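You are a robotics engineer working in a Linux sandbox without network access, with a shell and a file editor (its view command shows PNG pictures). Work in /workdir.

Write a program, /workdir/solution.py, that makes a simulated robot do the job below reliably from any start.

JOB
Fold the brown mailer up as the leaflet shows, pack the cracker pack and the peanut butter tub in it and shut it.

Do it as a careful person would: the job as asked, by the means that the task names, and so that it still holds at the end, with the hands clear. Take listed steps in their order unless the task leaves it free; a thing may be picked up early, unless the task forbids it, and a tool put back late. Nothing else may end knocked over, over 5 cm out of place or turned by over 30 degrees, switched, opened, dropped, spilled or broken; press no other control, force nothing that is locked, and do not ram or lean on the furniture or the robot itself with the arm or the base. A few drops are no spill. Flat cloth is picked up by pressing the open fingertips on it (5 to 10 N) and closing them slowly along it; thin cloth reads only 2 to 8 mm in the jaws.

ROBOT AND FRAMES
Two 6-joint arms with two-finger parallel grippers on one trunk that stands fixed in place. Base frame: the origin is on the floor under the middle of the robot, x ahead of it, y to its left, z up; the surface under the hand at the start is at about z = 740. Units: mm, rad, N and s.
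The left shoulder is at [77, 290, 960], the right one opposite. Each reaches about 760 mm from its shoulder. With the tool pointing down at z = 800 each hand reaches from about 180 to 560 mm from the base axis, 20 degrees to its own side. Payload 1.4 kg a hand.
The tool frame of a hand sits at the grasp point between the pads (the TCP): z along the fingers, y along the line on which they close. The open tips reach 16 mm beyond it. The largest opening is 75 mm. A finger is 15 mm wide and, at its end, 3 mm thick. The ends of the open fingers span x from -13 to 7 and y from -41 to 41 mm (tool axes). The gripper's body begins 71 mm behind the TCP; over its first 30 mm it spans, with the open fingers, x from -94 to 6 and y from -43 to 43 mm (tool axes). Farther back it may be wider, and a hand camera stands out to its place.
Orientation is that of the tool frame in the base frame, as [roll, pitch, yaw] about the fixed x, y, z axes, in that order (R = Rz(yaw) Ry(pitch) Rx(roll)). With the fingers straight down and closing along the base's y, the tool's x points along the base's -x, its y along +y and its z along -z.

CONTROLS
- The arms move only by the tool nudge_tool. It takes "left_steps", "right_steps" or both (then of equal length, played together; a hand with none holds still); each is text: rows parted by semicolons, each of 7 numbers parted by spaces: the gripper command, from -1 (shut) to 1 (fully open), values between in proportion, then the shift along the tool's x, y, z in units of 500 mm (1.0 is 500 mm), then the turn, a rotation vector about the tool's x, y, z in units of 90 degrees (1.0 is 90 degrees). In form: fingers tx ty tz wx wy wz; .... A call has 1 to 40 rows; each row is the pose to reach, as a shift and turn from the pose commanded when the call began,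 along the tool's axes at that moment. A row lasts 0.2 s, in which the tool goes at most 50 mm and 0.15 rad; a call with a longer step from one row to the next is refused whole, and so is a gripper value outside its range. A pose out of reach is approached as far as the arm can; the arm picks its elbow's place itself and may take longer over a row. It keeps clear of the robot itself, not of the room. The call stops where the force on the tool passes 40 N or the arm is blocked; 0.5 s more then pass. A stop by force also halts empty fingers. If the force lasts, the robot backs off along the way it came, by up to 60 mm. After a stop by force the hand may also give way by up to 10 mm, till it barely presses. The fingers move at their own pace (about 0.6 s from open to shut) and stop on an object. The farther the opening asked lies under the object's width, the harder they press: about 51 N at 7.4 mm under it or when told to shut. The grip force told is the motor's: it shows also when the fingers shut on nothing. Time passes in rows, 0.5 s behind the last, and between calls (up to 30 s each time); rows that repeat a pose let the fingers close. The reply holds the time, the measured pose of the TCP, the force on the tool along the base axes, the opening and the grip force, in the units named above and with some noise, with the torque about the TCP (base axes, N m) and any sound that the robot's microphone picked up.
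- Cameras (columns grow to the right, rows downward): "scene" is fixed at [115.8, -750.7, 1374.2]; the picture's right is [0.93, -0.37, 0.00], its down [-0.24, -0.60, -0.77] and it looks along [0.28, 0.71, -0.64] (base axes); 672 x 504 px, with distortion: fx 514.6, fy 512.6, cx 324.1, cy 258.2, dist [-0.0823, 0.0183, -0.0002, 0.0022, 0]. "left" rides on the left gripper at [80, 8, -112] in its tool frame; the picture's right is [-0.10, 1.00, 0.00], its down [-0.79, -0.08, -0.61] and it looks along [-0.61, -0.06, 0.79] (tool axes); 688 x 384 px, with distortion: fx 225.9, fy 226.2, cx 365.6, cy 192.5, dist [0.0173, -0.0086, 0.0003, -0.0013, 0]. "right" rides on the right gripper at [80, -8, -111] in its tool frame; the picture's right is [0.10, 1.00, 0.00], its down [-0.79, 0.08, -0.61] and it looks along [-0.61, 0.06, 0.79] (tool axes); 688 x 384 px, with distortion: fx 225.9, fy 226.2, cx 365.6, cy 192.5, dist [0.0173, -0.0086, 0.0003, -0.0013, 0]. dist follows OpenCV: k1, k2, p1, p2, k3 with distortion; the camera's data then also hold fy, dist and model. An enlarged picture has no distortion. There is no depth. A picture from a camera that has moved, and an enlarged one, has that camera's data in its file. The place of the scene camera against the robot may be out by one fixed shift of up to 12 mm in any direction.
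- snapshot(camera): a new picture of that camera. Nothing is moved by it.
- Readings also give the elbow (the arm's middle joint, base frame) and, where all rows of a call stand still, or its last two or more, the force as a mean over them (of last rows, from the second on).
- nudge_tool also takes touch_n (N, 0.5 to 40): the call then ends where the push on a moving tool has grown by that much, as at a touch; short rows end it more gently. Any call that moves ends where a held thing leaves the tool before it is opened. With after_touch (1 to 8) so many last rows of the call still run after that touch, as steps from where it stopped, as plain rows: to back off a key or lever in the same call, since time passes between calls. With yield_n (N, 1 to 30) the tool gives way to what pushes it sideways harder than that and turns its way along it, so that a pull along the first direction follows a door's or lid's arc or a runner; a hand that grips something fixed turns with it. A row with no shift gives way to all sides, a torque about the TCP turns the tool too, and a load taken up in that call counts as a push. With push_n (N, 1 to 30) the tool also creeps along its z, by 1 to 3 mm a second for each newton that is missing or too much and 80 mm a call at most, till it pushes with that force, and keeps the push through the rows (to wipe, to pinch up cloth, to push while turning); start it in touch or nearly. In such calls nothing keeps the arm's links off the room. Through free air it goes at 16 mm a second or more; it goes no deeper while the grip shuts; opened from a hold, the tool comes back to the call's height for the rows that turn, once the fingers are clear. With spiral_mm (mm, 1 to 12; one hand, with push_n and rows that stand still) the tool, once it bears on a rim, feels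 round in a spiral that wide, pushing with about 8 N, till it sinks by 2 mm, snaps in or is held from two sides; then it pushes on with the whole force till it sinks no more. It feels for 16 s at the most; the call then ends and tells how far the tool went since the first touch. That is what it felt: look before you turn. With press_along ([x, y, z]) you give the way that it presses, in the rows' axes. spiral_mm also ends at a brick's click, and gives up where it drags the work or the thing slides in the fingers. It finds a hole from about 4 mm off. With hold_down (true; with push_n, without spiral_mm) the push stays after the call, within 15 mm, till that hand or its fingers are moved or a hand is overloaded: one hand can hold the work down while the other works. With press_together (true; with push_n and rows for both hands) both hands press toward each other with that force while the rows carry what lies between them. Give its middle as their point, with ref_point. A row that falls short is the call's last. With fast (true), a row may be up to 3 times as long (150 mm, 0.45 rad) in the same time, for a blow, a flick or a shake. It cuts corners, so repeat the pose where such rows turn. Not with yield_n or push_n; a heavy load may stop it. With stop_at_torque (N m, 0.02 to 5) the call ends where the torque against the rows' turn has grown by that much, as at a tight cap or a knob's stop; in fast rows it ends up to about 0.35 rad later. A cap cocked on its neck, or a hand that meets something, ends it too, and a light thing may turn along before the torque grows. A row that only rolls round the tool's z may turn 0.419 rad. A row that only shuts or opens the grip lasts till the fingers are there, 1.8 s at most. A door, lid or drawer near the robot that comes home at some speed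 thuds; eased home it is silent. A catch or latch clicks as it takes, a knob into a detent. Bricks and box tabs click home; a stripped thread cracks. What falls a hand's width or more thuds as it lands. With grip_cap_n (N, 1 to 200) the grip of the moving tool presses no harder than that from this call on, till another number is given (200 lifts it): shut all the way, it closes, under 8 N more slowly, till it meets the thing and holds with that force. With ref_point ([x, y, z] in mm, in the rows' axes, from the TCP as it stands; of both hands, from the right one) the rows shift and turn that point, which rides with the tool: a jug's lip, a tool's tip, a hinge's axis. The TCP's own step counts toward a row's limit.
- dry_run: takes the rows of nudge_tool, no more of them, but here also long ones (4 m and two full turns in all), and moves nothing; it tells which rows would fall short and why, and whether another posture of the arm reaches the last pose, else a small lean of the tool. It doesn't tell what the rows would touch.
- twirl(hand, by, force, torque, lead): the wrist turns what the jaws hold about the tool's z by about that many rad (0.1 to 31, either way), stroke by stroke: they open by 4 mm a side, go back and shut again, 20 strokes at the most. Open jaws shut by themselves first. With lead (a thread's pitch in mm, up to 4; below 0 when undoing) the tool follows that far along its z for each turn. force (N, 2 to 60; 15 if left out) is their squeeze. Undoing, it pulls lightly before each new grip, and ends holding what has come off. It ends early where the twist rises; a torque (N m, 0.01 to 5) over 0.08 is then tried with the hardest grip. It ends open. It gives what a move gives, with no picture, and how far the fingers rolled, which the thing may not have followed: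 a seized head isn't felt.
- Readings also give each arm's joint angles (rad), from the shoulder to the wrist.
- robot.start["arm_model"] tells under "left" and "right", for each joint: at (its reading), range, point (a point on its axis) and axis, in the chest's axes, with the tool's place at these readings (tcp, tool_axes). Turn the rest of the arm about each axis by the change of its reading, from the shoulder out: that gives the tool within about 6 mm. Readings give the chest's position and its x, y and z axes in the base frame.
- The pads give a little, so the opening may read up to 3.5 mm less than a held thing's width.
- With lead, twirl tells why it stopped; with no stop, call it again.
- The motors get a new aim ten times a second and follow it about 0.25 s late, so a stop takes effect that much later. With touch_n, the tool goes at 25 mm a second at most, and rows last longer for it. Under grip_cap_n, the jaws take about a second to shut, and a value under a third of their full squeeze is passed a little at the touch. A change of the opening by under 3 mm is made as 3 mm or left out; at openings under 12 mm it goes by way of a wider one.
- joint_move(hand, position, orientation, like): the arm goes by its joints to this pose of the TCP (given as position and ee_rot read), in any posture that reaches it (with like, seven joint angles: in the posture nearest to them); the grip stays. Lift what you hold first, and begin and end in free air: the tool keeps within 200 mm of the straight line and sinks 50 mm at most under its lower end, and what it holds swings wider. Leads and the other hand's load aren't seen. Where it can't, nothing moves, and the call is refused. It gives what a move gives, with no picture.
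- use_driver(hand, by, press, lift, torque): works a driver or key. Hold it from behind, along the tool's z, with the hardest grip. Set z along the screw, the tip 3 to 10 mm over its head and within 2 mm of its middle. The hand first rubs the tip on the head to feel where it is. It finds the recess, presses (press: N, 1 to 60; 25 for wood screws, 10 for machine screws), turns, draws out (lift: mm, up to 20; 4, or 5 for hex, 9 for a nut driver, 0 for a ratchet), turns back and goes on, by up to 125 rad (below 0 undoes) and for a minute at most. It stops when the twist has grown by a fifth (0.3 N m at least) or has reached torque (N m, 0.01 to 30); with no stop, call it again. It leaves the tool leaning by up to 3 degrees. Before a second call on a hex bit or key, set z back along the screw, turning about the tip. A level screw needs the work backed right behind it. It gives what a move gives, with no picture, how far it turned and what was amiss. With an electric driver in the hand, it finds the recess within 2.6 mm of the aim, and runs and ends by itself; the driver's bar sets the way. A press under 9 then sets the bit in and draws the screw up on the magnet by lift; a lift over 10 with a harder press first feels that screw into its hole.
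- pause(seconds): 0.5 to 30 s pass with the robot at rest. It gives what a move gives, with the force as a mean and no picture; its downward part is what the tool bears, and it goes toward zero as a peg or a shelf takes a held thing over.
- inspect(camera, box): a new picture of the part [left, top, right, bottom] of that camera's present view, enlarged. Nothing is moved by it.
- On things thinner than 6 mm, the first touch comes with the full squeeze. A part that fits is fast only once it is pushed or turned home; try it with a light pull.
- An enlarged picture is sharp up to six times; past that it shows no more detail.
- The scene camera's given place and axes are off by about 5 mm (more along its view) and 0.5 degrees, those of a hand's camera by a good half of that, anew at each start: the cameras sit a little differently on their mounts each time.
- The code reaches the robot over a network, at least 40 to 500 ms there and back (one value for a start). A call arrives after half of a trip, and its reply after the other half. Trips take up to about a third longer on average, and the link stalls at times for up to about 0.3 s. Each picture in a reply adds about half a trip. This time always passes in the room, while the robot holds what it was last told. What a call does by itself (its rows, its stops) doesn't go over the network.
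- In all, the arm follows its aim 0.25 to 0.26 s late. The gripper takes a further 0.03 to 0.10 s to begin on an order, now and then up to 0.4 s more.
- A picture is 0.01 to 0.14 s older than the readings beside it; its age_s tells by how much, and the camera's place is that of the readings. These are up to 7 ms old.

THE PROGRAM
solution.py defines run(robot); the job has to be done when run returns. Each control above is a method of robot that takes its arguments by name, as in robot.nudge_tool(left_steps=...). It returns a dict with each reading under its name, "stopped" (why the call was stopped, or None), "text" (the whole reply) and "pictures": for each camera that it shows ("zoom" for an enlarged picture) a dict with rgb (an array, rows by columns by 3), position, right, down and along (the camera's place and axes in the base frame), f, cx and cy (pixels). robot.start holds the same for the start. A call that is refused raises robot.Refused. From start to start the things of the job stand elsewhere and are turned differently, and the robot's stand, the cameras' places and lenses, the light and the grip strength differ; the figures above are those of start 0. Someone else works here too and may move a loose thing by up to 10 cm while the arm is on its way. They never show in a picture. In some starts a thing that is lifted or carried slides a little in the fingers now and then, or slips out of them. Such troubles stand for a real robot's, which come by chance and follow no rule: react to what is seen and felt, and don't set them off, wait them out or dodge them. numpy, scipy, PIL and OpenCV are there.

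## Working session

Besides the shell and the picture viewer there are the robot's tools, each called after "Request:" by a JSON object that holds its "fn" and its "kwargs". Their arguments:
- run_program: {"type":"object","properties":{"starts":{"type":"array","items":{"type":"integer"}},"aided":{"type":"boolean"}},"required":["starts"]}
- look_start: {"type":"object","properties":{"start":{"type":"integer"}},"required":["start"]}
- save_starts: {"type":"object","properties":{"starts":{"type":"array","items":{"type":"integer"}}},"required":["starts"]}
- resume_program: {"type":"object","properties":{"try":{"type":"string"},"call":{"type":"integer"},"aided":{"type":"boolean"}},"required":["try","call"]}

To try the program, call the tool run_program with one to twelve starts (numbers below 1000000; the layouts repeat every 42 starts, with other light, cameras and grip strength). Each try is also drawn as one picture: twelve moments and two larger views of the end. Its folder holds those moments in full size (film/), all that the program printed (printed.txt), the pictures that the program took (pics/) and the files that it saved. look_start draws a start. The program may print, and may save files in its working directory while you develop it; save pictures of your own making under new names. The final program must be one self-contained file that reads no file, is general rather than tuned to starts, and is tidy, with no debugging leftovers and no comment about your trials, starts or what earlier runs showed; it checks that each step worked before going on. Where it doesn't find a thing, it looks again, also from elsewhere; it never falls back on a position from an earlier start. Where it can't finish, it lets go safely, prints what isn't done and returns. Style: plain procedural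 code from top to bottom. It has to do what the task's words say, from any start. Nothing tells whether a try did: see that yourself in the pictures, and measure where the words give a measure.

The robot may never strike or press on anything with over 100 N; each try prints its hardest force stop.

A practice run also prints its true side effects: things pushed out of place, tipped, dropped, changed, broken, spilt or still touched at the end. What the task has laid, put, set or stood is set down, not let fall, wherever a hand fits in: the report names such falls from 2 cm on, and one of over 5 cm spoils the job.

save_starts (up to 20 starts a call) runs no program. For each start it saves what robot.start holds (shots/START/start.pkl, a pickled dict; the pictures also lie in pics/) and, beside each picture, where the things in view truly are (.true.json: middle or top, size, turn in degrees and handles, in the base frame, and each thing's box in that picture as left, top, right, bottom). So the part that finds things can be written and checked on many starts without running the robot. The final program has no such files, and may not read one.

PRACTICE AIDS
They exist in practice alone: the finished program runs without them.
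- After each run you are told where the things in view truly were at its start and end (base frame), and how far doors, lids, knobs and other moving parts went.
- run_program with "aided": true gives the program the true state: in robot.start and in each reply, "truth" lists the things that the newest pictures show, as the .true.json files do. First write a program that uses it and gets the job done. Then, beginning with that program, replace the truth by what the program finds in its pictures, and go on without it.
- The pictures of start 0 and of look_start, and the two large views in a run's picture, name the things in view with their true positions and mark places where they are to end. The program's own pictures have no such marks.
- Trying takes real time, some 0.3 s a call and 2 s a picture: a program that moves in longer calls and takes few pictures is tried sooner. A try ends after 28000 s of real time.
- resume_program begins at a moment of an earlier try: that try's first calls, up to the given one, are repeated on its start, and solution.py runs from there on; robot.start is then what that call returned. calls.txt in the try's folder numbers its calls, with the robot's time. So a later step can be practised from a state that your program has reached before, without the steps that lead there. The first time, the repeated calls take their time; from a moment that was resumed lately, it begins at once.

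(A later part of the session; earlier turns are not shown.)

Request:
{"fn": "run_program", "kwargs": {"starts": [0,8,18,6], "aided": true}}

```text
start 0: the program ran to its end; ended at 232 s after 117 calls; force stops 0; side effects: none; picture: runs/069_start0/film.png
truly, at the start (base frame, mm): brown mailer middle [274.0, -44.0, 741.0], turned -91.0 degrees; cracker pack middle [374.0, -379.0, 749.0], turned 118.0 degrees; brown mailer inside top [278.0, -44.0, 743.0], turned -91.0 degrees; peanut butter tub middle [359.0, 306.0, 752.0], turned -111.0 degrees; brown mailer right back ear middle [371.0, -181.0, 741.0], turned to 0.0 degrees (shut 90.0, open 0.0); brown mailer left wall top middle [278.0, 137.0, 741.0], turned to 0.0 degrees (shut 90.0, open 0.0); brown mailer left outer wall middle [277.0, 99.0, 741.0], turned to 0.0 degrees (shut 90.0, open 0.0); brown mailer left inner wall middle [278.0, 175.0, 741.0], turned to 0.0 degrees (shut 90.0, open 0.0); brown mailer left back ear middle [376.0, 89.0, 741.0], turned to 0.0 degrees (shut 90.0, open 0.0); brown mailer right outer wall middle [271.0, -187.0, 741.0], turned to 0.0 degrees (shut 90.0, open 0.0); brown mailer right wall top middle [270.0, -224.0, 741.0], turned to 0.0 degrees (shut 90.0, open 0.0); brown mailer right lid wing middle [473.0, -171.0, 741.0], turned to 0.0 degrees (shut 90.0, open 0.0); brown mailer right inner wall middle [270.0, -262.0, 741.0], turned to 0.0 degrees (shut 90.0, open 0.0); brown mailer back wall middle [375.0, -46.0, 741.0], turned to -0.0 degrees (shut 90.0, open 0.0); brown mailer left front ear middle [177.0, 93.0, 741.0], turned to -0.0 degrees (shut 90.0, open 0.0); brown mailer lid middle [474.0, -48.0, 741.0], turned to 0.0 degrees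 (shut 90.0, open 0.0)
truly, at the end (base frame, mm): brown mailer middle [295.0, -15.0, 753.0], turned -88.0 degrees; cracker pack middle [374.0, -379.0, 749.0], turned 118.0 degrees; brown mailer inside top [299.0, -15.0, 753.0], turned -88.0 degrees; peanut butter tub middle [420.0, 359.0, 752.0], turned -112.0 degrees; brown mailer right inner wall middle [304.0, -233.0, 753.0], turned to -0.0 degrees (shut 90.0, open 0.0); brown mailer left inner wall middle [286.0, 203.0, 753.0], turned to -0.0 degrees (shut 90.0, open 0.0); brown mailer right wall top middle [303.0, -196.0, 753.0], turned to 0.1 degrees (shut 90.0, open 0.0); brown mailer left wall top middle [288.0, 166.0, 753.0], turned to 0.1 degrees (shut 90.0, open 0.0); brown mailer right outer wall middle [301.0, -158.0, 753.0], turned to 0.4 degrees (shut 90.0, open 0.0); brown mailer right front ear middle [202.0, -154.0, 769.0], turned to 0.0 degrees (shut 90.0, open 0.0); brown mailer left outer wall middle [289.0, 128.0, 753.0], turned to 0.0 degrees (shut 90.0, open 0.0); brown mailer right back ear middle [398.0, -115.0, 772.0], turned to 90.6 degrees (shut 90.0, open 0.0); brown mailer left front ear middle [191.0, 116.0, 769.0], turned to 0.0 degrees (shut 90.0, open 0.0); brown mailer left back ear middle [390.0, 93.0, 772.0], turned to 92.1 degrees (shut 90.0, open 0.0); brown mailer right lid wing middle [501.0, -130.0, 742.0], turned to 0.1 degrees (shut 90.0, open 0.0); brown mailer left lid wing middle [490.0, 116.0, 742.0], turned to 0.1 degrees (shut 90.0, open 0.0)
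truly, parts that move: brown mailer right back ear turns from 90 (shut) to 0 (open) degrees: 0 at the start, 0 to 158.1 on the way, 90.6 at the end; brown mailer left wall top turns from 90 (shut) to 0 (open) degrees: 0 at the start, 0 to 0.1 on the way, 0.1 at the end; brown mailer left outer wall turns from 90 (shut) to 0 (open) degrees: 0 at the start, 0 to 0.1 on the way, 0 at the end; brown mailer left inner wall turns from 90 (shut) to 0 (open) degrees: 0 at the start, 0 to 0 on the way, -0 at the end; brown mailer left back ear turns from 90 (shut) to 0 (open) degrees: 0 at the start, 0 to 151.2 on the way, 92.1 at the end; brown mailer right outer wall turns from 90 (shut) to 0 (open) degrees: 0 at the start, 0 to 0.4 on the way, 0.4 at the end; brown mailer right wall top turns from 90 (shut) to 0 (open) degrees: 0 at the start, 0 to 0.2 on the way, 0.1 at the end; brown mailer right lid wing turns from 90 (shut) to 0 (open) degrees: 0 at the start, 0 to 0.1 on the way, 0.1 at the end
Not done: the mailer can no longer be made out

start 8: the program ran to its end; ended at 380 s after 145 calls; force stops 1, the hardest at 40 N; side effects: none; picture: runs/069_start8/film.png
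truly, at the start (base frame, mm): brown mailer middle [440.0, -165.0, 741.0], turned -127.0 degrees; cracker pack middle [516.0, -529.0, 749.0], turned -79.0 degrees; brown mailer inside top [443.0, -167.0, 743.0], turned -127.0 degrees; peanut butter tub middle [531.0, 210.0, 752.0], turned -53.0 degrees; brown mailer right front ear middle [279.0, -212.0, 741.0], turned to -0.0 degrees (shut 90.0, open 0.0); brown mailer right outer wall middle [354.0, -278.0, 741.0], turned to 0.0 degrees (shut 90.0, open 0.0); brown mailer right wall top middle [331.0, -308.0, 741.0], turned to 0.0 degrees (shut 90.0, open 0.0); brown mailer right inner wall middle [308.0, -338.0, 741.0], turned to 0.0 degrees (shut 90.0, open 0.0); brown mailer front wall middle [360.0, -104.0, 741.0], turned to 0.0 degrees (shut 90.0, open 0.0); brown mailer right back ear middle [438.0, -332.0, 741.0], turned to 0.0 degrees (shut 90.0, open 0.0); brown mailer back wall middle [521.0, -226.0, 741.0], turned to -0.0 degrees (shut 90.0, open 0.0); brown mailer right lid wing middle [526.0, -384.0, 741.0], turned to 0.0 degrees (shut 90.0, open 0.0); brown mailer left front ear middle [443.0, 3.0, 741.0], turned to -0.0 degrees (shut 90.0, open 0.0); brown mailer left outer wall middle [527.0, -51.0, 741.0], turned to 0.0 degrees (shut 90.0, open 0.0); brown mailer lid middle [600.0, -286.0, 741.0], turned to 0.0 degrees (shut 90.0, open 0.0); brown mailer left back ear middle [601.0, -117.0, 741.0], turned to 0.0 degrees (shut 90.0, open 0.0)
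truly, at the end (base frame, mm): brown mailer middle [452.0, -25.0, 741.0], turned -86.0 degrees; cracker pack middle [516.0, -529.0, 749.0], turned -79.0 degrees; brown mailer inside top [456.0, -25.0, 743.0], turned -86.0 degrees; peanut butter tub middle [435.0, 354.0, 752.0], turned -53.0 degrees; brown mailer right front ear middle [363.0, -166.0, 751.0], turned to 0.1 degrees (shut 90.0, open 0.0); brown mailer left inner wall middle [439.0, 192.0, 742.0], turned to -0.0 degrees (shut 90.0, open 0.0); brown mailer right inner wall middle [466.0, -243.0, 742.0], turned to -0.0 degrees (shut 90.0, open 0.0); brown mailer right wall top middle [464.0, -206.0, 742.0], turned to -0.1 degrees (shut 90.0, open 0.0); brown mailer left wall top middle [441.0, 155.0, 742.0], turned to 0.2 degrees (shut 90.0, open 0.0); brown mailer left front ear middle [346.0, 103.0, 751.0], turned to 0.1 degrees (shut 90.0, open 0.0); brown mailer right outer wall middle [461.0, -168.0, 742.0], turned to 0.2 degrees (shut 90.0, open 0.0); brown mailer left outer wall middle [443.0, 117.0, 742.0], turned to 0.1 degrees (shut 90.0, open 0.0); brown mailer front wall middle [353.0, -31.0, 751.0], turned to 16.9 degrees (shut 90.0, open 0.0); brown mailer left back ear middle [545.0, 83.0, 771.0], turned to 94.8 degrees (shut 90.0, open 0.0); brown mailer right back ear middle [558.0, -121.0, 771.0], turned to 95.4 degrees (shut 90.0, open 0.0); brown mailer left lid wing middle [646.0, 110.0, 742.0], turned to 0.1 degrees (shut 90.0, open 0.0)
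truly, parts that move: brown mailer right front ear turns from 90 (shut) to 0 (open) degrees: -0 at the start, -0 to 0.1 on the way, 0.1 at the end; brown mailer right outer wall turns from 90 (shut) to 0 (open) degrees: 0 at the start, 0 to 0.2 on the way, 0.2 at the end; brown mailer right wall top turns from 90 (shut) to 0 (open) degrees: 0 at the start, -0.1 to 0.1 on the way, -0.1 at the end; brown mailer right inner wall turns from 90 (shut) to 0 (open) degrees: 0 at the start, 0 to 0 on the way, -0 at the end; brown mailer front wall turns from 90 (shut) to 0 (open) degrees: 0 at the start, 0 to 16.9 on the way, 16.9 at the end; brown mailer right back ear turns from 90 (shut) to 0 (open) degrees: 0 at the start, 0 to 171.2 on the way, 95.4 at the end; brown mailer back wall turns from 90 (shut) to 0 (open) degrees: -0 at the start, -0.1 to 0.1 on the way, 0 at the end; brown mailer right lid wing turns from 90 (shut) to 0 (open) degrees: 0 at the start, 0 to 0.1 on the way, 0.1 at the end
Not done: the front wall does not stay up

start 18: the program ran to its end; ended at 439 s after 202 calls; force stops 2, the hardest at 40 N; side effects: none; picture: runs/069_start18/film.png
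truly, at the start (base frame, mm): brown mailer middle [443.0, 67.0, 741.0], turned -51.0 degrees; cracker pack middle [488.0, -254.0, 749.0], turned 137.0 degrees; brown mailer inside top [446.0, 69.0, 743.0], turned -51.0 degrees; peanut butter tub middle [482.0, 360.0, 752.0], turned -60.0 degrees; brown mailer front wall middle [364.0, 3.0, 741.0], turned to 0.0 degrees (shut 90.0, open 0.0); brown mailer left front ear middle [280.0, 109.0, 741.0], turned to -0.0 degrees (shut 90.0, open 0.0); brown mailer left wall top middle [329.0, 207.0, 741.0], turned to 0.0 degrees (shut 90.0, open 0.0); brown mailer right front ear middle [450.0, -101.0, 741.0], turned to -0.0 degrees (shut 90.0, open 0.0); brown mailer left outer wall middle [353.0, 178.0, 741.0], turned to 0.0 degrees (shut 90.0, open 0.0); brown mailer left inner wall middle [306.0, 237.0, 741.0], turned to 0.0 degrees (shut 90.0, open 0.0); brown mailer left back ear middle [435.0, 234.0, 741.0], turned to 0.0 degrees (shut 90.0, open 0.0); brown mailer right outer wall middle [532.0, -45.0, 741.0], turned to 0.0 degrees (shut 90.0, open 0.0); brown mailer right wall top middle [556.0, -74.0, 741.0], turned to 0.0 degrees (shut 90.0, open 0.0); brown mailer back wall middle [521.0, 130.0, 741.0], turned to -0.0 degrees (shut 90.0, open 0.0); brown mailer right inner wall middle [580.0, -103.0, 741.0], turned to 0.0 degrees (shut 90.0, open 0.0); brown mailer left lid wing middle [522.0, 289.0, 741.0], turned to 0.0 degrees (shut 90.0, open 0.0)
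truly, at the end (base frame, mm): brown mailer middle [482.0, 65.0, 741.0], turned -83.0 degrees; cracker pack middle [419.0, -392.0, 749.0], turned -90.0 degrees; brown mailer inside top [486.0, 65.0, 743.0], turned -83.0 degrees; peanut butter tub middle [482.0, 360.0, 752.0], turned -60.0 degrees; brown mailer left inner wall middle [456.0, 281.0, 742.0], turned to -0.0 degrees (shut 90.0, open 0.0); brown mailer left front ear middle [429.0, 164.0, 779.0], turned to 90.5 degrees (shut 90.0, open 0.0); brown mailer left wall top middle [461.0, 244.0, 742.0], turned to -0.0 degrees (shut 90.0, open 0.0); brown mailer left outer wall middle [465.0, 207.0, 742.0], turned to 0.3 degrees (shut 90.0, open 0.0); brown mailer right inner wall middle [507.0, -152.0, 742.0], turned to -0.0 degrees (shut 90.0, open 0.0); brown mailer front wall middle [411.0, 56.0, 775.0], turned to 82.2 degrees (shut 90.0, open 0.0); brown mailer left back ear middle [569.0, 178.0, 771.0], turned to 94.5 degrees (shut 90.0, open 0.0); brown mailer right wall top middle [503.0, -115.0, 742.0], turned to 0.2 degrees (shut 90.0, open 0.0); brown mailer right front ear middle [453.0, -44.0, 779.0], turned to 91.5 degrees (shut 90.0, open 0.0); brown mailer right outer wall middle [499.0, -77.0, 742.0], turned to 0.3 degrees (shut 90.0, open 0.0); orange t-shirt middle [415.0, -678.0, 768.0], its own corners (two of the hem, then the upper outer ends) [[417.0, -634.0, 742.0], [405.0, -704.0, 741.0], [481.0, -655.0, 751.0], [445.0, -604.0, 741.0]], the middle of its top edge [449.0, -622.0, 754.0], 19% lying open; brown mailer back wall middle [582.0, 76.0, 741.0], turned to -0.0 degrees (shut 90.0, open 0.0)
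truly, parts that move: brown mailer front wall turns from 90 (shut) to 0 (open) degrees: 0 at the start, 0 to 149.2 on the way, 82.2 at the end; brown mailer left front ear turns from 90 (shut) to 0 (open) degrees: -0 at the start, -48.3 to 158.4 on the way, 90.5 at the end; brown mailer left wall top turns from 90 (shut) to 0 (open) degrees: 0 at the start, 0 to 0.1 on the way, -0 at the end; brown mailer right front ear turns from 90 (shut) to 0 (open) degrees: -0 at the start, -48.3 to 163.3 on the way, 91.5 at the end; brown mailer left outer wall turns from 90 (shut) to 0 (open) degrees: 0 at the start, 0 to 0.3 on the way, 0.3 at the end; brown mailer left inner wall turns from 90 (shut) to 0 (open) degrees: 0 at the start, 0 to 0 on the way, -0 at the end; brown mailer left back ear turns from 90 (shut) to 0 (open) degrees: 0 at the start, 0 to 171.1 on the way, 94.5 at the end; brown mailer right outer wall turns from 90 (shut) to 0 (open) degrees: 0 at the start, 0 to 0.5 on the way, 0.3 at the end
Not done: the back wall could not be taken hold of

start 6: the program ran to its end; ended at 709 s after 345 calls; force stops 2, the hardest at 40 N; side effects: taster tub was dropped, not set down; peanut butter tub was let fall 8 cm into its place; picture: runs/069_start6/film.png
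truly, at the start (base frame, mm): brown mailer middle [390.0, 78.0, 741.0], turned -99.0 degrees; cracker pack middle [444.0, -242.0, 749.0], turned -5.0 degrees; brown mailer inside top [394.0, 77.0, 743.0], turned -99.0 degrees; peanut butter tub middle [437.0, 383.0, 752.0], turned -126.0 degrees; brown mailer right wall top middle [363.0, -101.0, 741.0], turned to 0.0 degrees (shut 90.0, open 0.0); brown mailer right inner wall middle [358.0, -138.0, 741.0], turned to 0.0 degrees (shut 90.0, open 0.0); brown mailer right outer wall middle [369.0, -63.0, 741.0], turned to 0.0 degrees (shut 90.0, open 0.0); brown mailer right front ear middle [272.0, -41.0, 741.0], turned to -0.0 degrees (shut 90.0, open 0.0); brown mailer right back ear middle [469.0, -70.0, 741.0], turned to 0.0 degrees (shut 90.0, open 0.0); brown mailer front wall middle [291.0, 93.0, 741.0], turned to 0.0 degrees (shut 90.0, open 0.0); brown mailer back wall middle [490.0, 63.0, 741.0], turned to -0.0 degrees (shut 90.0, open 0.0); brown mailer right lid wing middle [571.0, -74.0, 741.0], turned to 0.0 degrees (shut 90.0, open 0.0); brown mailer lid middle [589.0, 48.0, 741.0], turned to 0.0 degrees (shut 90.0, open 0.0); brown mailer left front ear middle [312.0, 226.0, 741.0], turned to -0.0 degrees (shut 90.0, open 0.0); brown mailer left outer wall middle [412.0, 219.0, 741.0], turned to 0.0 degrees (shut 90.0, open 0.0); brown mailer left inner wall middle [423.0, 294.0, 741.0], turned to 0.0 degrees (shut 90.0, open 0.0)
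truly, at the end (base frame, mm): brown mailer middle [413.0, 29.0, 741.0], turned -101.0 degrees; cracker pack middle [406.0, 0.0, 752.0], turned 80.0 degrees; brown mailer inside top [417.0, 28.0, 743.0], turned -101.0 degrees; peanut butter tub middle [407.0, 215.0, 752.0], turned -131.0 degrees; brown mailer right lid wing middle [457.0, -105.0, 877.0], turned to -0.7 degrees (shut 90.0, open 0.0); brown mailer left wall top middle [433.0, 132.0, 811.0], turned to 81.4 degrees (shut 90.0, open 0.0); brown mailer right wall top middle [394.0, -75.0, 811.0], turned to 78.8 degrees (shut 90.0, open 0.0); brown mailer left lid wing middle [503.0, 137.0, 877.0], turned to 0.2 degrees (shut 90.0, open 0.0); brown mailer left outer wall middle [434.0, 135.0, 776.0], turned to 89.7 degrees (shut 90.0, open 0.0); brown mailer left inner wall middle [432.0, 128.0, 778.0], turned to 98.0 degrees (shut 90.0, open 0.0); brown mailer right outer wall middle [393.0, -78.0, 776.0], turned to 89.7 degrees (shut 90.0, open 0.0); brown mailer right inner wall middle [394.0, -71.0, 778.0], turned to 100.5 degrees (shut 90.0, open 0.0); brown mailer front wall middle [349.0, 41.0, 776.0], turned to 91.0 degrees (shut 90.0, open 0.0); orange t-shirt middle [365.0, -628.0, 768.0], its own corners (two of the hem, then the upper outer ends) [[367.0, -584.0, 742.0], [355.0, -654.0, 741.0], [431.0, -605.0, 751.0], [395.0, -554.0, 741.0]], the middle of its top edge [399.0, -572.0, 754.0], 19% lying open; brown mailer tuck flap middle [481.0, 16.0, 971.0], turned to -0.7 degrees (shut 90.0, open 0.0); brown mailer lid middle [479.0, 16.0, 875.0], turned to -0.4 degrees (shut 90.0, open 0.0)
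truly, parts that move: brown mailer right wall top turns from 90 (shut) to 0 (open) degrees: 0 at the start, -0.2 to 80.2 on the way, 78.8 at the end; brown mailer right inner wall turns from 90 (shut) to 0 (open) degrees: 0 at the start, -0.2 to 110.8 on the way, 100.5 at the end; brown mailer right outer wall turns from 90 (shut) to 0 (open) degrees: 0 at the start, 0 to 91.9 on the way, 89.7 at the end; brown mailer right front ear turns from 90 (shut) to 0 (open) degrees: -0 at the start, -41.5 to 162 on the way, 89.6 at the end; brown mailer right back ear turns from 90 (shut) to 0 (open) degrees: 0 at the start, 0 to 172 on the way, 89.6 at the end; brown mailer front wall turns from 90 (shut) to 0 (open) degrees: 0 at the start, 0 to 147.4 on the way, 91 at the end; brown mailer back wall turns from 90 (shut) to 0 (open) degrees: -0 at the start, -0.1 to 89.8 on the way, 89.8 at the end; brown mailer right lid wing turns from 90 (shut) to 0 (open) degrees: 0 at the start, -0.8 to 0.3 on the way, -0.7 at the end
Not done: the peanut butter tub could not be packed
```

```bash
cd /workdir; cut -c1-190 runs/069_start6/log.txt
```

```text
== find_blank  t=3 c3 box [390  78  -9]  
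    look c6 lr ok [0.62] 1s err [ 9.2  1.  -1.6] 
== survey  t=10 c6 box [390  78  -9]  
    good c8 cracke find_good<clear_away [ 0.4 -4.5 -3.6] true [ 444. -242.  749.   -5.]
    good c10 cracke pick_up<clear_away [-0.7  0.2 -2. ] true [ 444. -242.  749.   -5.]
  pick_up cracker pack c15 box [390  78  -9]  
  put_down cracker pack c19 box [390  78  -9]  
    good c21 cracke find_good<clear_away [-5.3 -3.9 -1.2] true [ 425. -391.  749.   92.]
== clear_away cracker pack t=37 c21 box [390  78  -9]  
    good c23 peanut find_good<clear_away [ 7.1 -2.6  0. ] true [ 437.  383.  752. -126.]
== clear_away peanut butter tub t=40 c23 box [390  78  -9]  
  slide_mailer  c28 box [366  17   0]  
    look c31 lr ok [0.69] 1s err [ 5.9 -4.  -1.8] 
    look c34 lr ok [0.55, 0.55, 0.55] 2s err [ 4.8 -4.6 -1.4] 
  slide_mailer  c39 box [365   7   2]  
    look c42 lr ok [0.7] 1s err [ 6.  -6.6 -2.6] 
    look c45 lr ok [0.58] 0s err [ 5.7 -6.4 -2.5] 
== square_blank  t=75 c45 box [365   7   2]  
  prise left left back ear c54 box [364   7   2]  lbe=17
    look c57 lr ok [0.6] 0s err [ 5.  -5.7 -2.1] lbe=18(17)
  push_over left c63 box [364   7   2]  lbe=95
    look c67 lr ok [0.61] 1s err [ 5.1 -5.9 -2.1] lbe=96(95)
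== fold_back_ear left t=135 c67 box [364   7   2]  lbe=95
  prise right right back ear c77 box [363   8   2]  rbe=20
    look c80 lr ok [0.62] 0s err [ 5.1 -6.  -2.2] rbe=20(20)
  push_over right c86 box [363   8   2]  rbe=96
    look c90 lr ok [0.63] 1s err [ 5.  -5.7 -2.2] rbe=96(96)
== fold_back_ear right t=197 c90 box [363   8   2]  lbe=95 rbe=96
== make_room_in_front  t=197 c90 box [363   8   2]  lbe=95 rbe=96
  STOP 97 prise<prise_up in row 20 (right hand): the force on the tool passed its limit at 40 N (
  LIMIT 99 right [0.71, 1.21, 0.98, 1.54, 1.1, -0.98] set_grip 570
  LIMIT 100 right [0.71, 1.11, 1.08, 1.56, 1.11, -1.0] prise 930
  prise right front c100 box [372  12   1]  F=9
    look c105 lr ok [0.65] 0s err [ 5.4 -6.2 -1.9] F=9(9)
  STOP 111 prise<prise_up in row 20 (right hand): the force on the tool passed its limit at 40 N (
  LIMIT 113 right [0.71, 1.18, 1.01, 1.54, 1.11, -0.98] set_grip 570
  LIMIT 114 right [0.7, 1.15, 1.0, 1.6, 1.11, -1.0] prise 930
  prise right front c114 box [379  16   0]  F=25
    look c119 lr ok [0.69] 0s err [ 5.3 -7.  -2. ] F=24(25)
  push_over right c126 box [381  15   1]  F=93 lfe=-42 rfe=-42
    look c130 lr ok [0.72] 1s err [ 5.7 -6.5 -2.2] F=94(93) lfe=-42(-42) rfe=-42(-42)
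== fold_front_wall  t=295 c130 box [381  15   1]  F=93 lfe=-42 lbe=94 rfe=-42 rbe=96
  hold_front_wall right c134 box [388  11  -3]  F=83
    look c143 lr ok [0.74] 1s err [ 4.6 -6.5 -1.3] F=82(83) lfe=91(91)
== fold_front_ear left t=327 c143 box [386  12  -2]  F=83 lfe=91 lbe=94 rfe=-41 rbe=95
  hold_front_wall left c147 box [388  16   1]  
    look c156 lr ok [0.76] 1s err [ 5.1 -7.  -2.2] F=81(82) rfe=92(92)
== fold_front_ear right t=360 c156 box [389  17   2]  F=82 lfe=91 lbe=94 rfe=92 rbe=95
  take_back_ear right -> True c162 box [389  16   2]  rbe=90
  turn_back_wall right c163 box [384  17   1]  B=51
  lift_back_wall  c163 box [384  17   1]  
    look c165 l ok [0.76] 1s err [ 4.8 -8.7 -2. ] L=-4(0) rbe=93(89) F=77(82)!! B=52(51)
  take_back_ear left -> True c169 box [383  17   1]  lbe=90
  leave_back_ear right c172 box [383  17   0]  
  turn_back_wall left c174 box [383  17   0]  B=84
    look c176 r ok [0.78] 1s err [ 6.1 -6.9 -1.7] B=84(84)
== hold_back_wall  t=399 c176 box [383  17   0]  F=82 B=84 lfe=91 lbe=90 rfe=92 rbe=89
  raise_side right c181 box [382  18   0]  rfe=94 rbe=97 ro=91 rt=10 ri=7
  break_top_crease right c184 box [377  21  -3]  lbe=93 rfe=103 rbe=115 rt=41 ri=2
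  STOP 186 roll_inner_wall<roll_side in row 37 (right hand): the held thing left the tool; the commanded pose
  roll_inner_wall right c187 box [378  22  -2]  rfe=90 rbe=90 ro=89 rt=74 ri=98
  SOUND 192 heard: click, click
  seat_tabs right -> True c192 box [378  23  -2]  rt=80 ri=100
  leave_side_wall right c195 box [378  23  -2]  
== roll_side right t=458 c195 box [378  23  -2]  F=82 B=85 lfe=91 lbe=93 rfe=90 rbe=90 ro=90 rt=80 ri=100
    look c198 r ok [0.75] 0s err [ 7.  -8.4 -2.8] lbe=89(93)
  hold_side_wall right c202 box [378  23  -2]  
  leave_back_ear left c205 box [378  23  -2]  F=88
    look c208 l ok [0.71] 1s err [ 6.1 -7.6 -2. ] F=79(88)!! lfe=87(91)
== change_holder  t=479 c208 box [378  23  -2]  F=88 B=85 lfe=91 lbe=93 rfe=90 rbe=90 ro=90 rt=80 ri=101
  raise_side left c213 box [379  22  -2]  lo=90 lt=10 li=7
  break_top_crease left c216 box [378  22  -2]  lbe=91 lo=89 lt=52 li=6
  roll_inner_wall left c218 box [379  21  -2]  lo=90 lt=77 li=92
  STOP 220 set_grip<seat_tabs in row 3 (left hand): the held thing left the tool; the commanded pose i
  SOUND 223 heard: click, click
  seat_tabs left -> True c223 box [379  21  -2]  lt=81 li=100
  leave_side_wall left c226 box [379  21  -2]  
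== roll_side left t=529 c226 box [379  21  -2]  F=89 B=86 lfe=90 lbe=90 lo=90 lt=80 li=99 rfe=90 rbe=90 ro=90 rt=80 ri=101
== leave_side_wall right t=535 c229 box [379  22  -3]  F=89 B=86 lfe=90 lbe=90 lo=90 lt=81 li=99 rfe=90 rbe=90 ro=90 rt=79 ri=100
    look c234 lr ok [0.73] 1s err [ 4.6 -8.  -1.1] lbe=94(90) F=78(89)!! lfe=85(90)
== measure  t=539 c234 box [379  22  -3]  F=89 B=86 lfe=90 lbe=90 lo=90 lt=81 li=99 rfe=90 rbe=90 ro=90 rt=79 ri=100
    good c237 cracke pick_up<pack_good [-5.1 -9.7 -1. ] true [ 425. -391.  749.   92.]
  pick_up cracker pack c242 box [379  22  -3]  B=89
    look c244 r ok [0.44, 0.73] 1s err [ 9.2 -6.6 -1.5] lbe=94(90) lfe=85(90) rfe=86(90) rt=83(79) lt=77(81)
    good c245 cracke pack_good [ 3.5 -8.6 -2.2] true [378.  -2. 845.  87.]
  put_down cracker pack c249 box [401  34  -4]  L=-2
    good c250 cracke pack_good [ 3.2 -7.5 -1.8] true [397.   3. 752.  86.]
== pack_good cracker pack t=567 c250 box [401  34  -4]  F=89 B=89 lfe=90 lbe=90 lo=90 lt=81 li=99 rfe=90 rbe=90 ro=90 rt=79 ri=100
    good c253 peanut pick_up<pack_good [15.2 -7.3  0. ] true [ 437.  383.  752. -126.]
    good c264 peanut pick_up<pack_good [14.  -7.3  0. ] true [ 344.  377.  752. -121.]
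    good c266 peanut pick_up<pack_good [14.  -7.2  0. ] true [ 344.  377.  752. -121.]
  pick_up peanut butter tub c271 box [401  34  -4]  
  REACH 272 pack_good left hand out of reach, approached as far as the arm can: row 12 (row 12: the arm would meet the other arm; short by 14.0 mm and 0.0 rad)
    look c273 l ok [0.59] 0s err [ -4.7 -16.5   4.4] lbe=94(90) lfe=85(90) rfe=86(90) rt=83(79) lo=81(90)!!
    good c274 peanut pack_good [ 10.6 -10.8   0. ] true [ 380.  217.  838. -119.]
  REACH 275 pack_good left hand out of reach, approached as far as the arm can: row 1 (row 1: the arm would meet the other arm; short by 14.0 mm and 0.0 rad)
  REACH 276 put_down<pack_good left hand out of reach, approached as far as the arm can: row 1 (row 1: the arm would meet the other arm; short by 7.0 mm and 0.0 rad)
  SOUND 277 heard: thud
  REACH 278 put_down<pack_good left hand out of reach, approached as far as the arm can: row 1 (row 1: the arm would meet the other arm; short by 13.0 mm and 0.0 rad)
  put_down peanut butter tub c278 box [401  34  -4]  
    good c279 peanut pack_good NONE true [ 377.  218.  752. -119.]
    good c282 peanut find_good<pack_good [ 6.1 -3.8  0. ] true [ 377.  218.  752. -119.]
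  REACH 284 pick_up<pack_good left hand out of reach, approached as far as the arm can: row 5 (row 5: the arm would meet the other arm; short by 20.0 mm and 0.087 rad)
    good c286 peanut pick_up<pack_good [10.9 -7.   0. ] true [ 377.  218.  752. -119.]
  pick_up peanut butter tub c291 box [405  32  -7]  
  REACH 292 pack_good left hand out of reach, approached as far as the arm can: row 14 (row 14: the arm would meet the other arm; short by 14.0 mm and 0.0 rad)
    look c293 l ok [0.58, 0.76] 1s err [  5.5 -11.6  -0.3] lbe=94(90) lfe=86(90) rfe=86(90) lt=77(81)
    good c294 peanut pack_good [11.8 -3.8  0. ] true [ 381.  215.  828. -116.]
  REACH 295 pack_good left hand out of reach, approached as far as the arm can: row 1 (row 1: the arm would meet the other arm; short by 14.0 mm and 0.017 rad)
  REACH 296 put_down<pack_good left hand out of reach, approached as far as the arm can: row 1 (row 1: the arm would meet the other arm; short by 8.0 mm and 0.0 rad)
  REACH 298 put_down<pack_good left hand out of reach, approached as far as the arm can: row 1 (row 1: the arm would meet the other arm; short by 14.0 mm and 0.017 rad)
  put_down peanut butter tub c298 box [405  32  -7]  
    good c299 peanut pack_good NONE true [ 385.  214.  752. -115.]
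    good c302 peanut find_good<pack_good [ 4.7 -3.6  0. ] true [ 385.  214.  752. -115.]
  REACH 304 pick_up<pack_good left hand out of reach, approached as far as the arm can: row 4 (row 4: the arm would meet the other arm; short by 17.0 mm and 0.052 rad)
    good c306 peanut pick_up<pack_good [10.8 -7.1  0. ] true [ 385.  214.  752. -115.]
  pick_up peanut butter tub c311 box [408  30  -9]  F=91
  REACH 312 pack_good left hand out of reach, approached as far as the arm can: row 15 (row 15: the arm would meet the other arm; short by 12.0 mm and 0.0 rad)
    look c313 l ok [0.68] 0s err [ 2.4 -9.3  1.5] lbe=94(90) rfe=86(90) B=85(90) ri=95(100)!! lt=77(81)
    good c314 peanut pack_good [14.2 -8.6  0. ] true [ 421.  208.  841. -123.]
  REACH 315 pack_good left hand out of reach, approached as far as the arm can: row 1 (row 1: the arm would meet the other arm; short by 14.0 mm and 0.0 rad)
  REACH 316 put_down<pack_good left hand out of reach, approached as far as the arm can: row 1 (row 1: the arm would meet the other arm; short by 8.0 mm and 0.0 rad)
  SOUND 317 heard: thud
  REACH 318 put_down<pack_good left hand out of reach, approached as far as the arm can: row 1 (row 1: the arm would meet the other arm; short by 13.0 mm and 0.0 rad)
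  put_down peanut butter tub c318 box [408  30  -9]  
    good c319 peanut pack_good NONE true [ 395.  217.  752. -123.]
    good c322 peanut find_good<pack_good [ 5.2 -4.1  0. ] true [ 395.  217.  752. -123.]
  REACH 324 pick_up<pack_good left hand out of reach, approached as far as the arm can: row 4 (row 4: the arm would meet the other arm; short by 4.0 mm and 0.017 rad)
    good c326 peanut pick_up<pack_good [11.2 -8.   0. ] true [ 395.  217.  752. -123.]
  pick_up peanut butter tub c331 box [413  29 -11]  
  REACH 332 pack_good left hand out of reach, approached as far as the arm can: row 15 (row 15: the arm would meet the other arm; short by 10.0 mm and 0.0 rad)
    look c333 l ok [0.68] 0s err [-2.8 -8.7  3.3] lbe=94(90) rfe=86(90) B=82(90)!! ro=93(90) ri=92(100)!! lo=85(90) lt=78(81)
    good c334 peanut pack_good [12.3 -7.7  0. ] true [ 421.  210.  840. -130.]
  REACH 335 pack_good left hand out of reach, approached as far as the arm can: row 1 (row 1: the arm would meet the other arm; short by 14.0 mm and 0.0 rad)
  REACH 336 put_down<pack_good left hand out of reach, approached as far as the arm can: row 1 (row 1: the arm would meet the other arm; short by 8.0 mm and 0.0 rad)
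  REACH 338 put_down<pack_good left hand out of reach, approached as far as the arm can: row 1 (row 1: the arm would meet the other arm; short by 13.0 mm and 0.0 rad)
  put_down peanut butter tub c338 box [413  29 -11]  
    good c339 peanut pack_good NONE true [ 407.  215.  752. -131.]
    good c342 peanut find_good<pack_good [ 4.3 -4.9  0. ] true [ 407.  215.  752. -131.]
>> Not done: the peanut butter tub could not be packed
```

```bash
cd /workdir; ls; wc -l src/*.py; ls runs | tail -12
```

```text
dev
pics
runs
shots
solution.py
src
start0
   59 src/a_geom.py
  141 src/b_model.py
  164 src/c_vision.py
  217 src/d_arm.py
  180 src/e_look.py
   92 src/f_hands.py
   51 src/g_survey.py
  205 src/h_walls.py
  101 src/i_roll.py
  157 src/j_goods.py
  138 src/k_lid.py
   40 src/z_run.py
 1545 total
061_start16
062_start16
063_start16
064_start16
065_start16
066_start16
067_start16
068_start16
069_start0
069_start18
069_start6
069_start8
```

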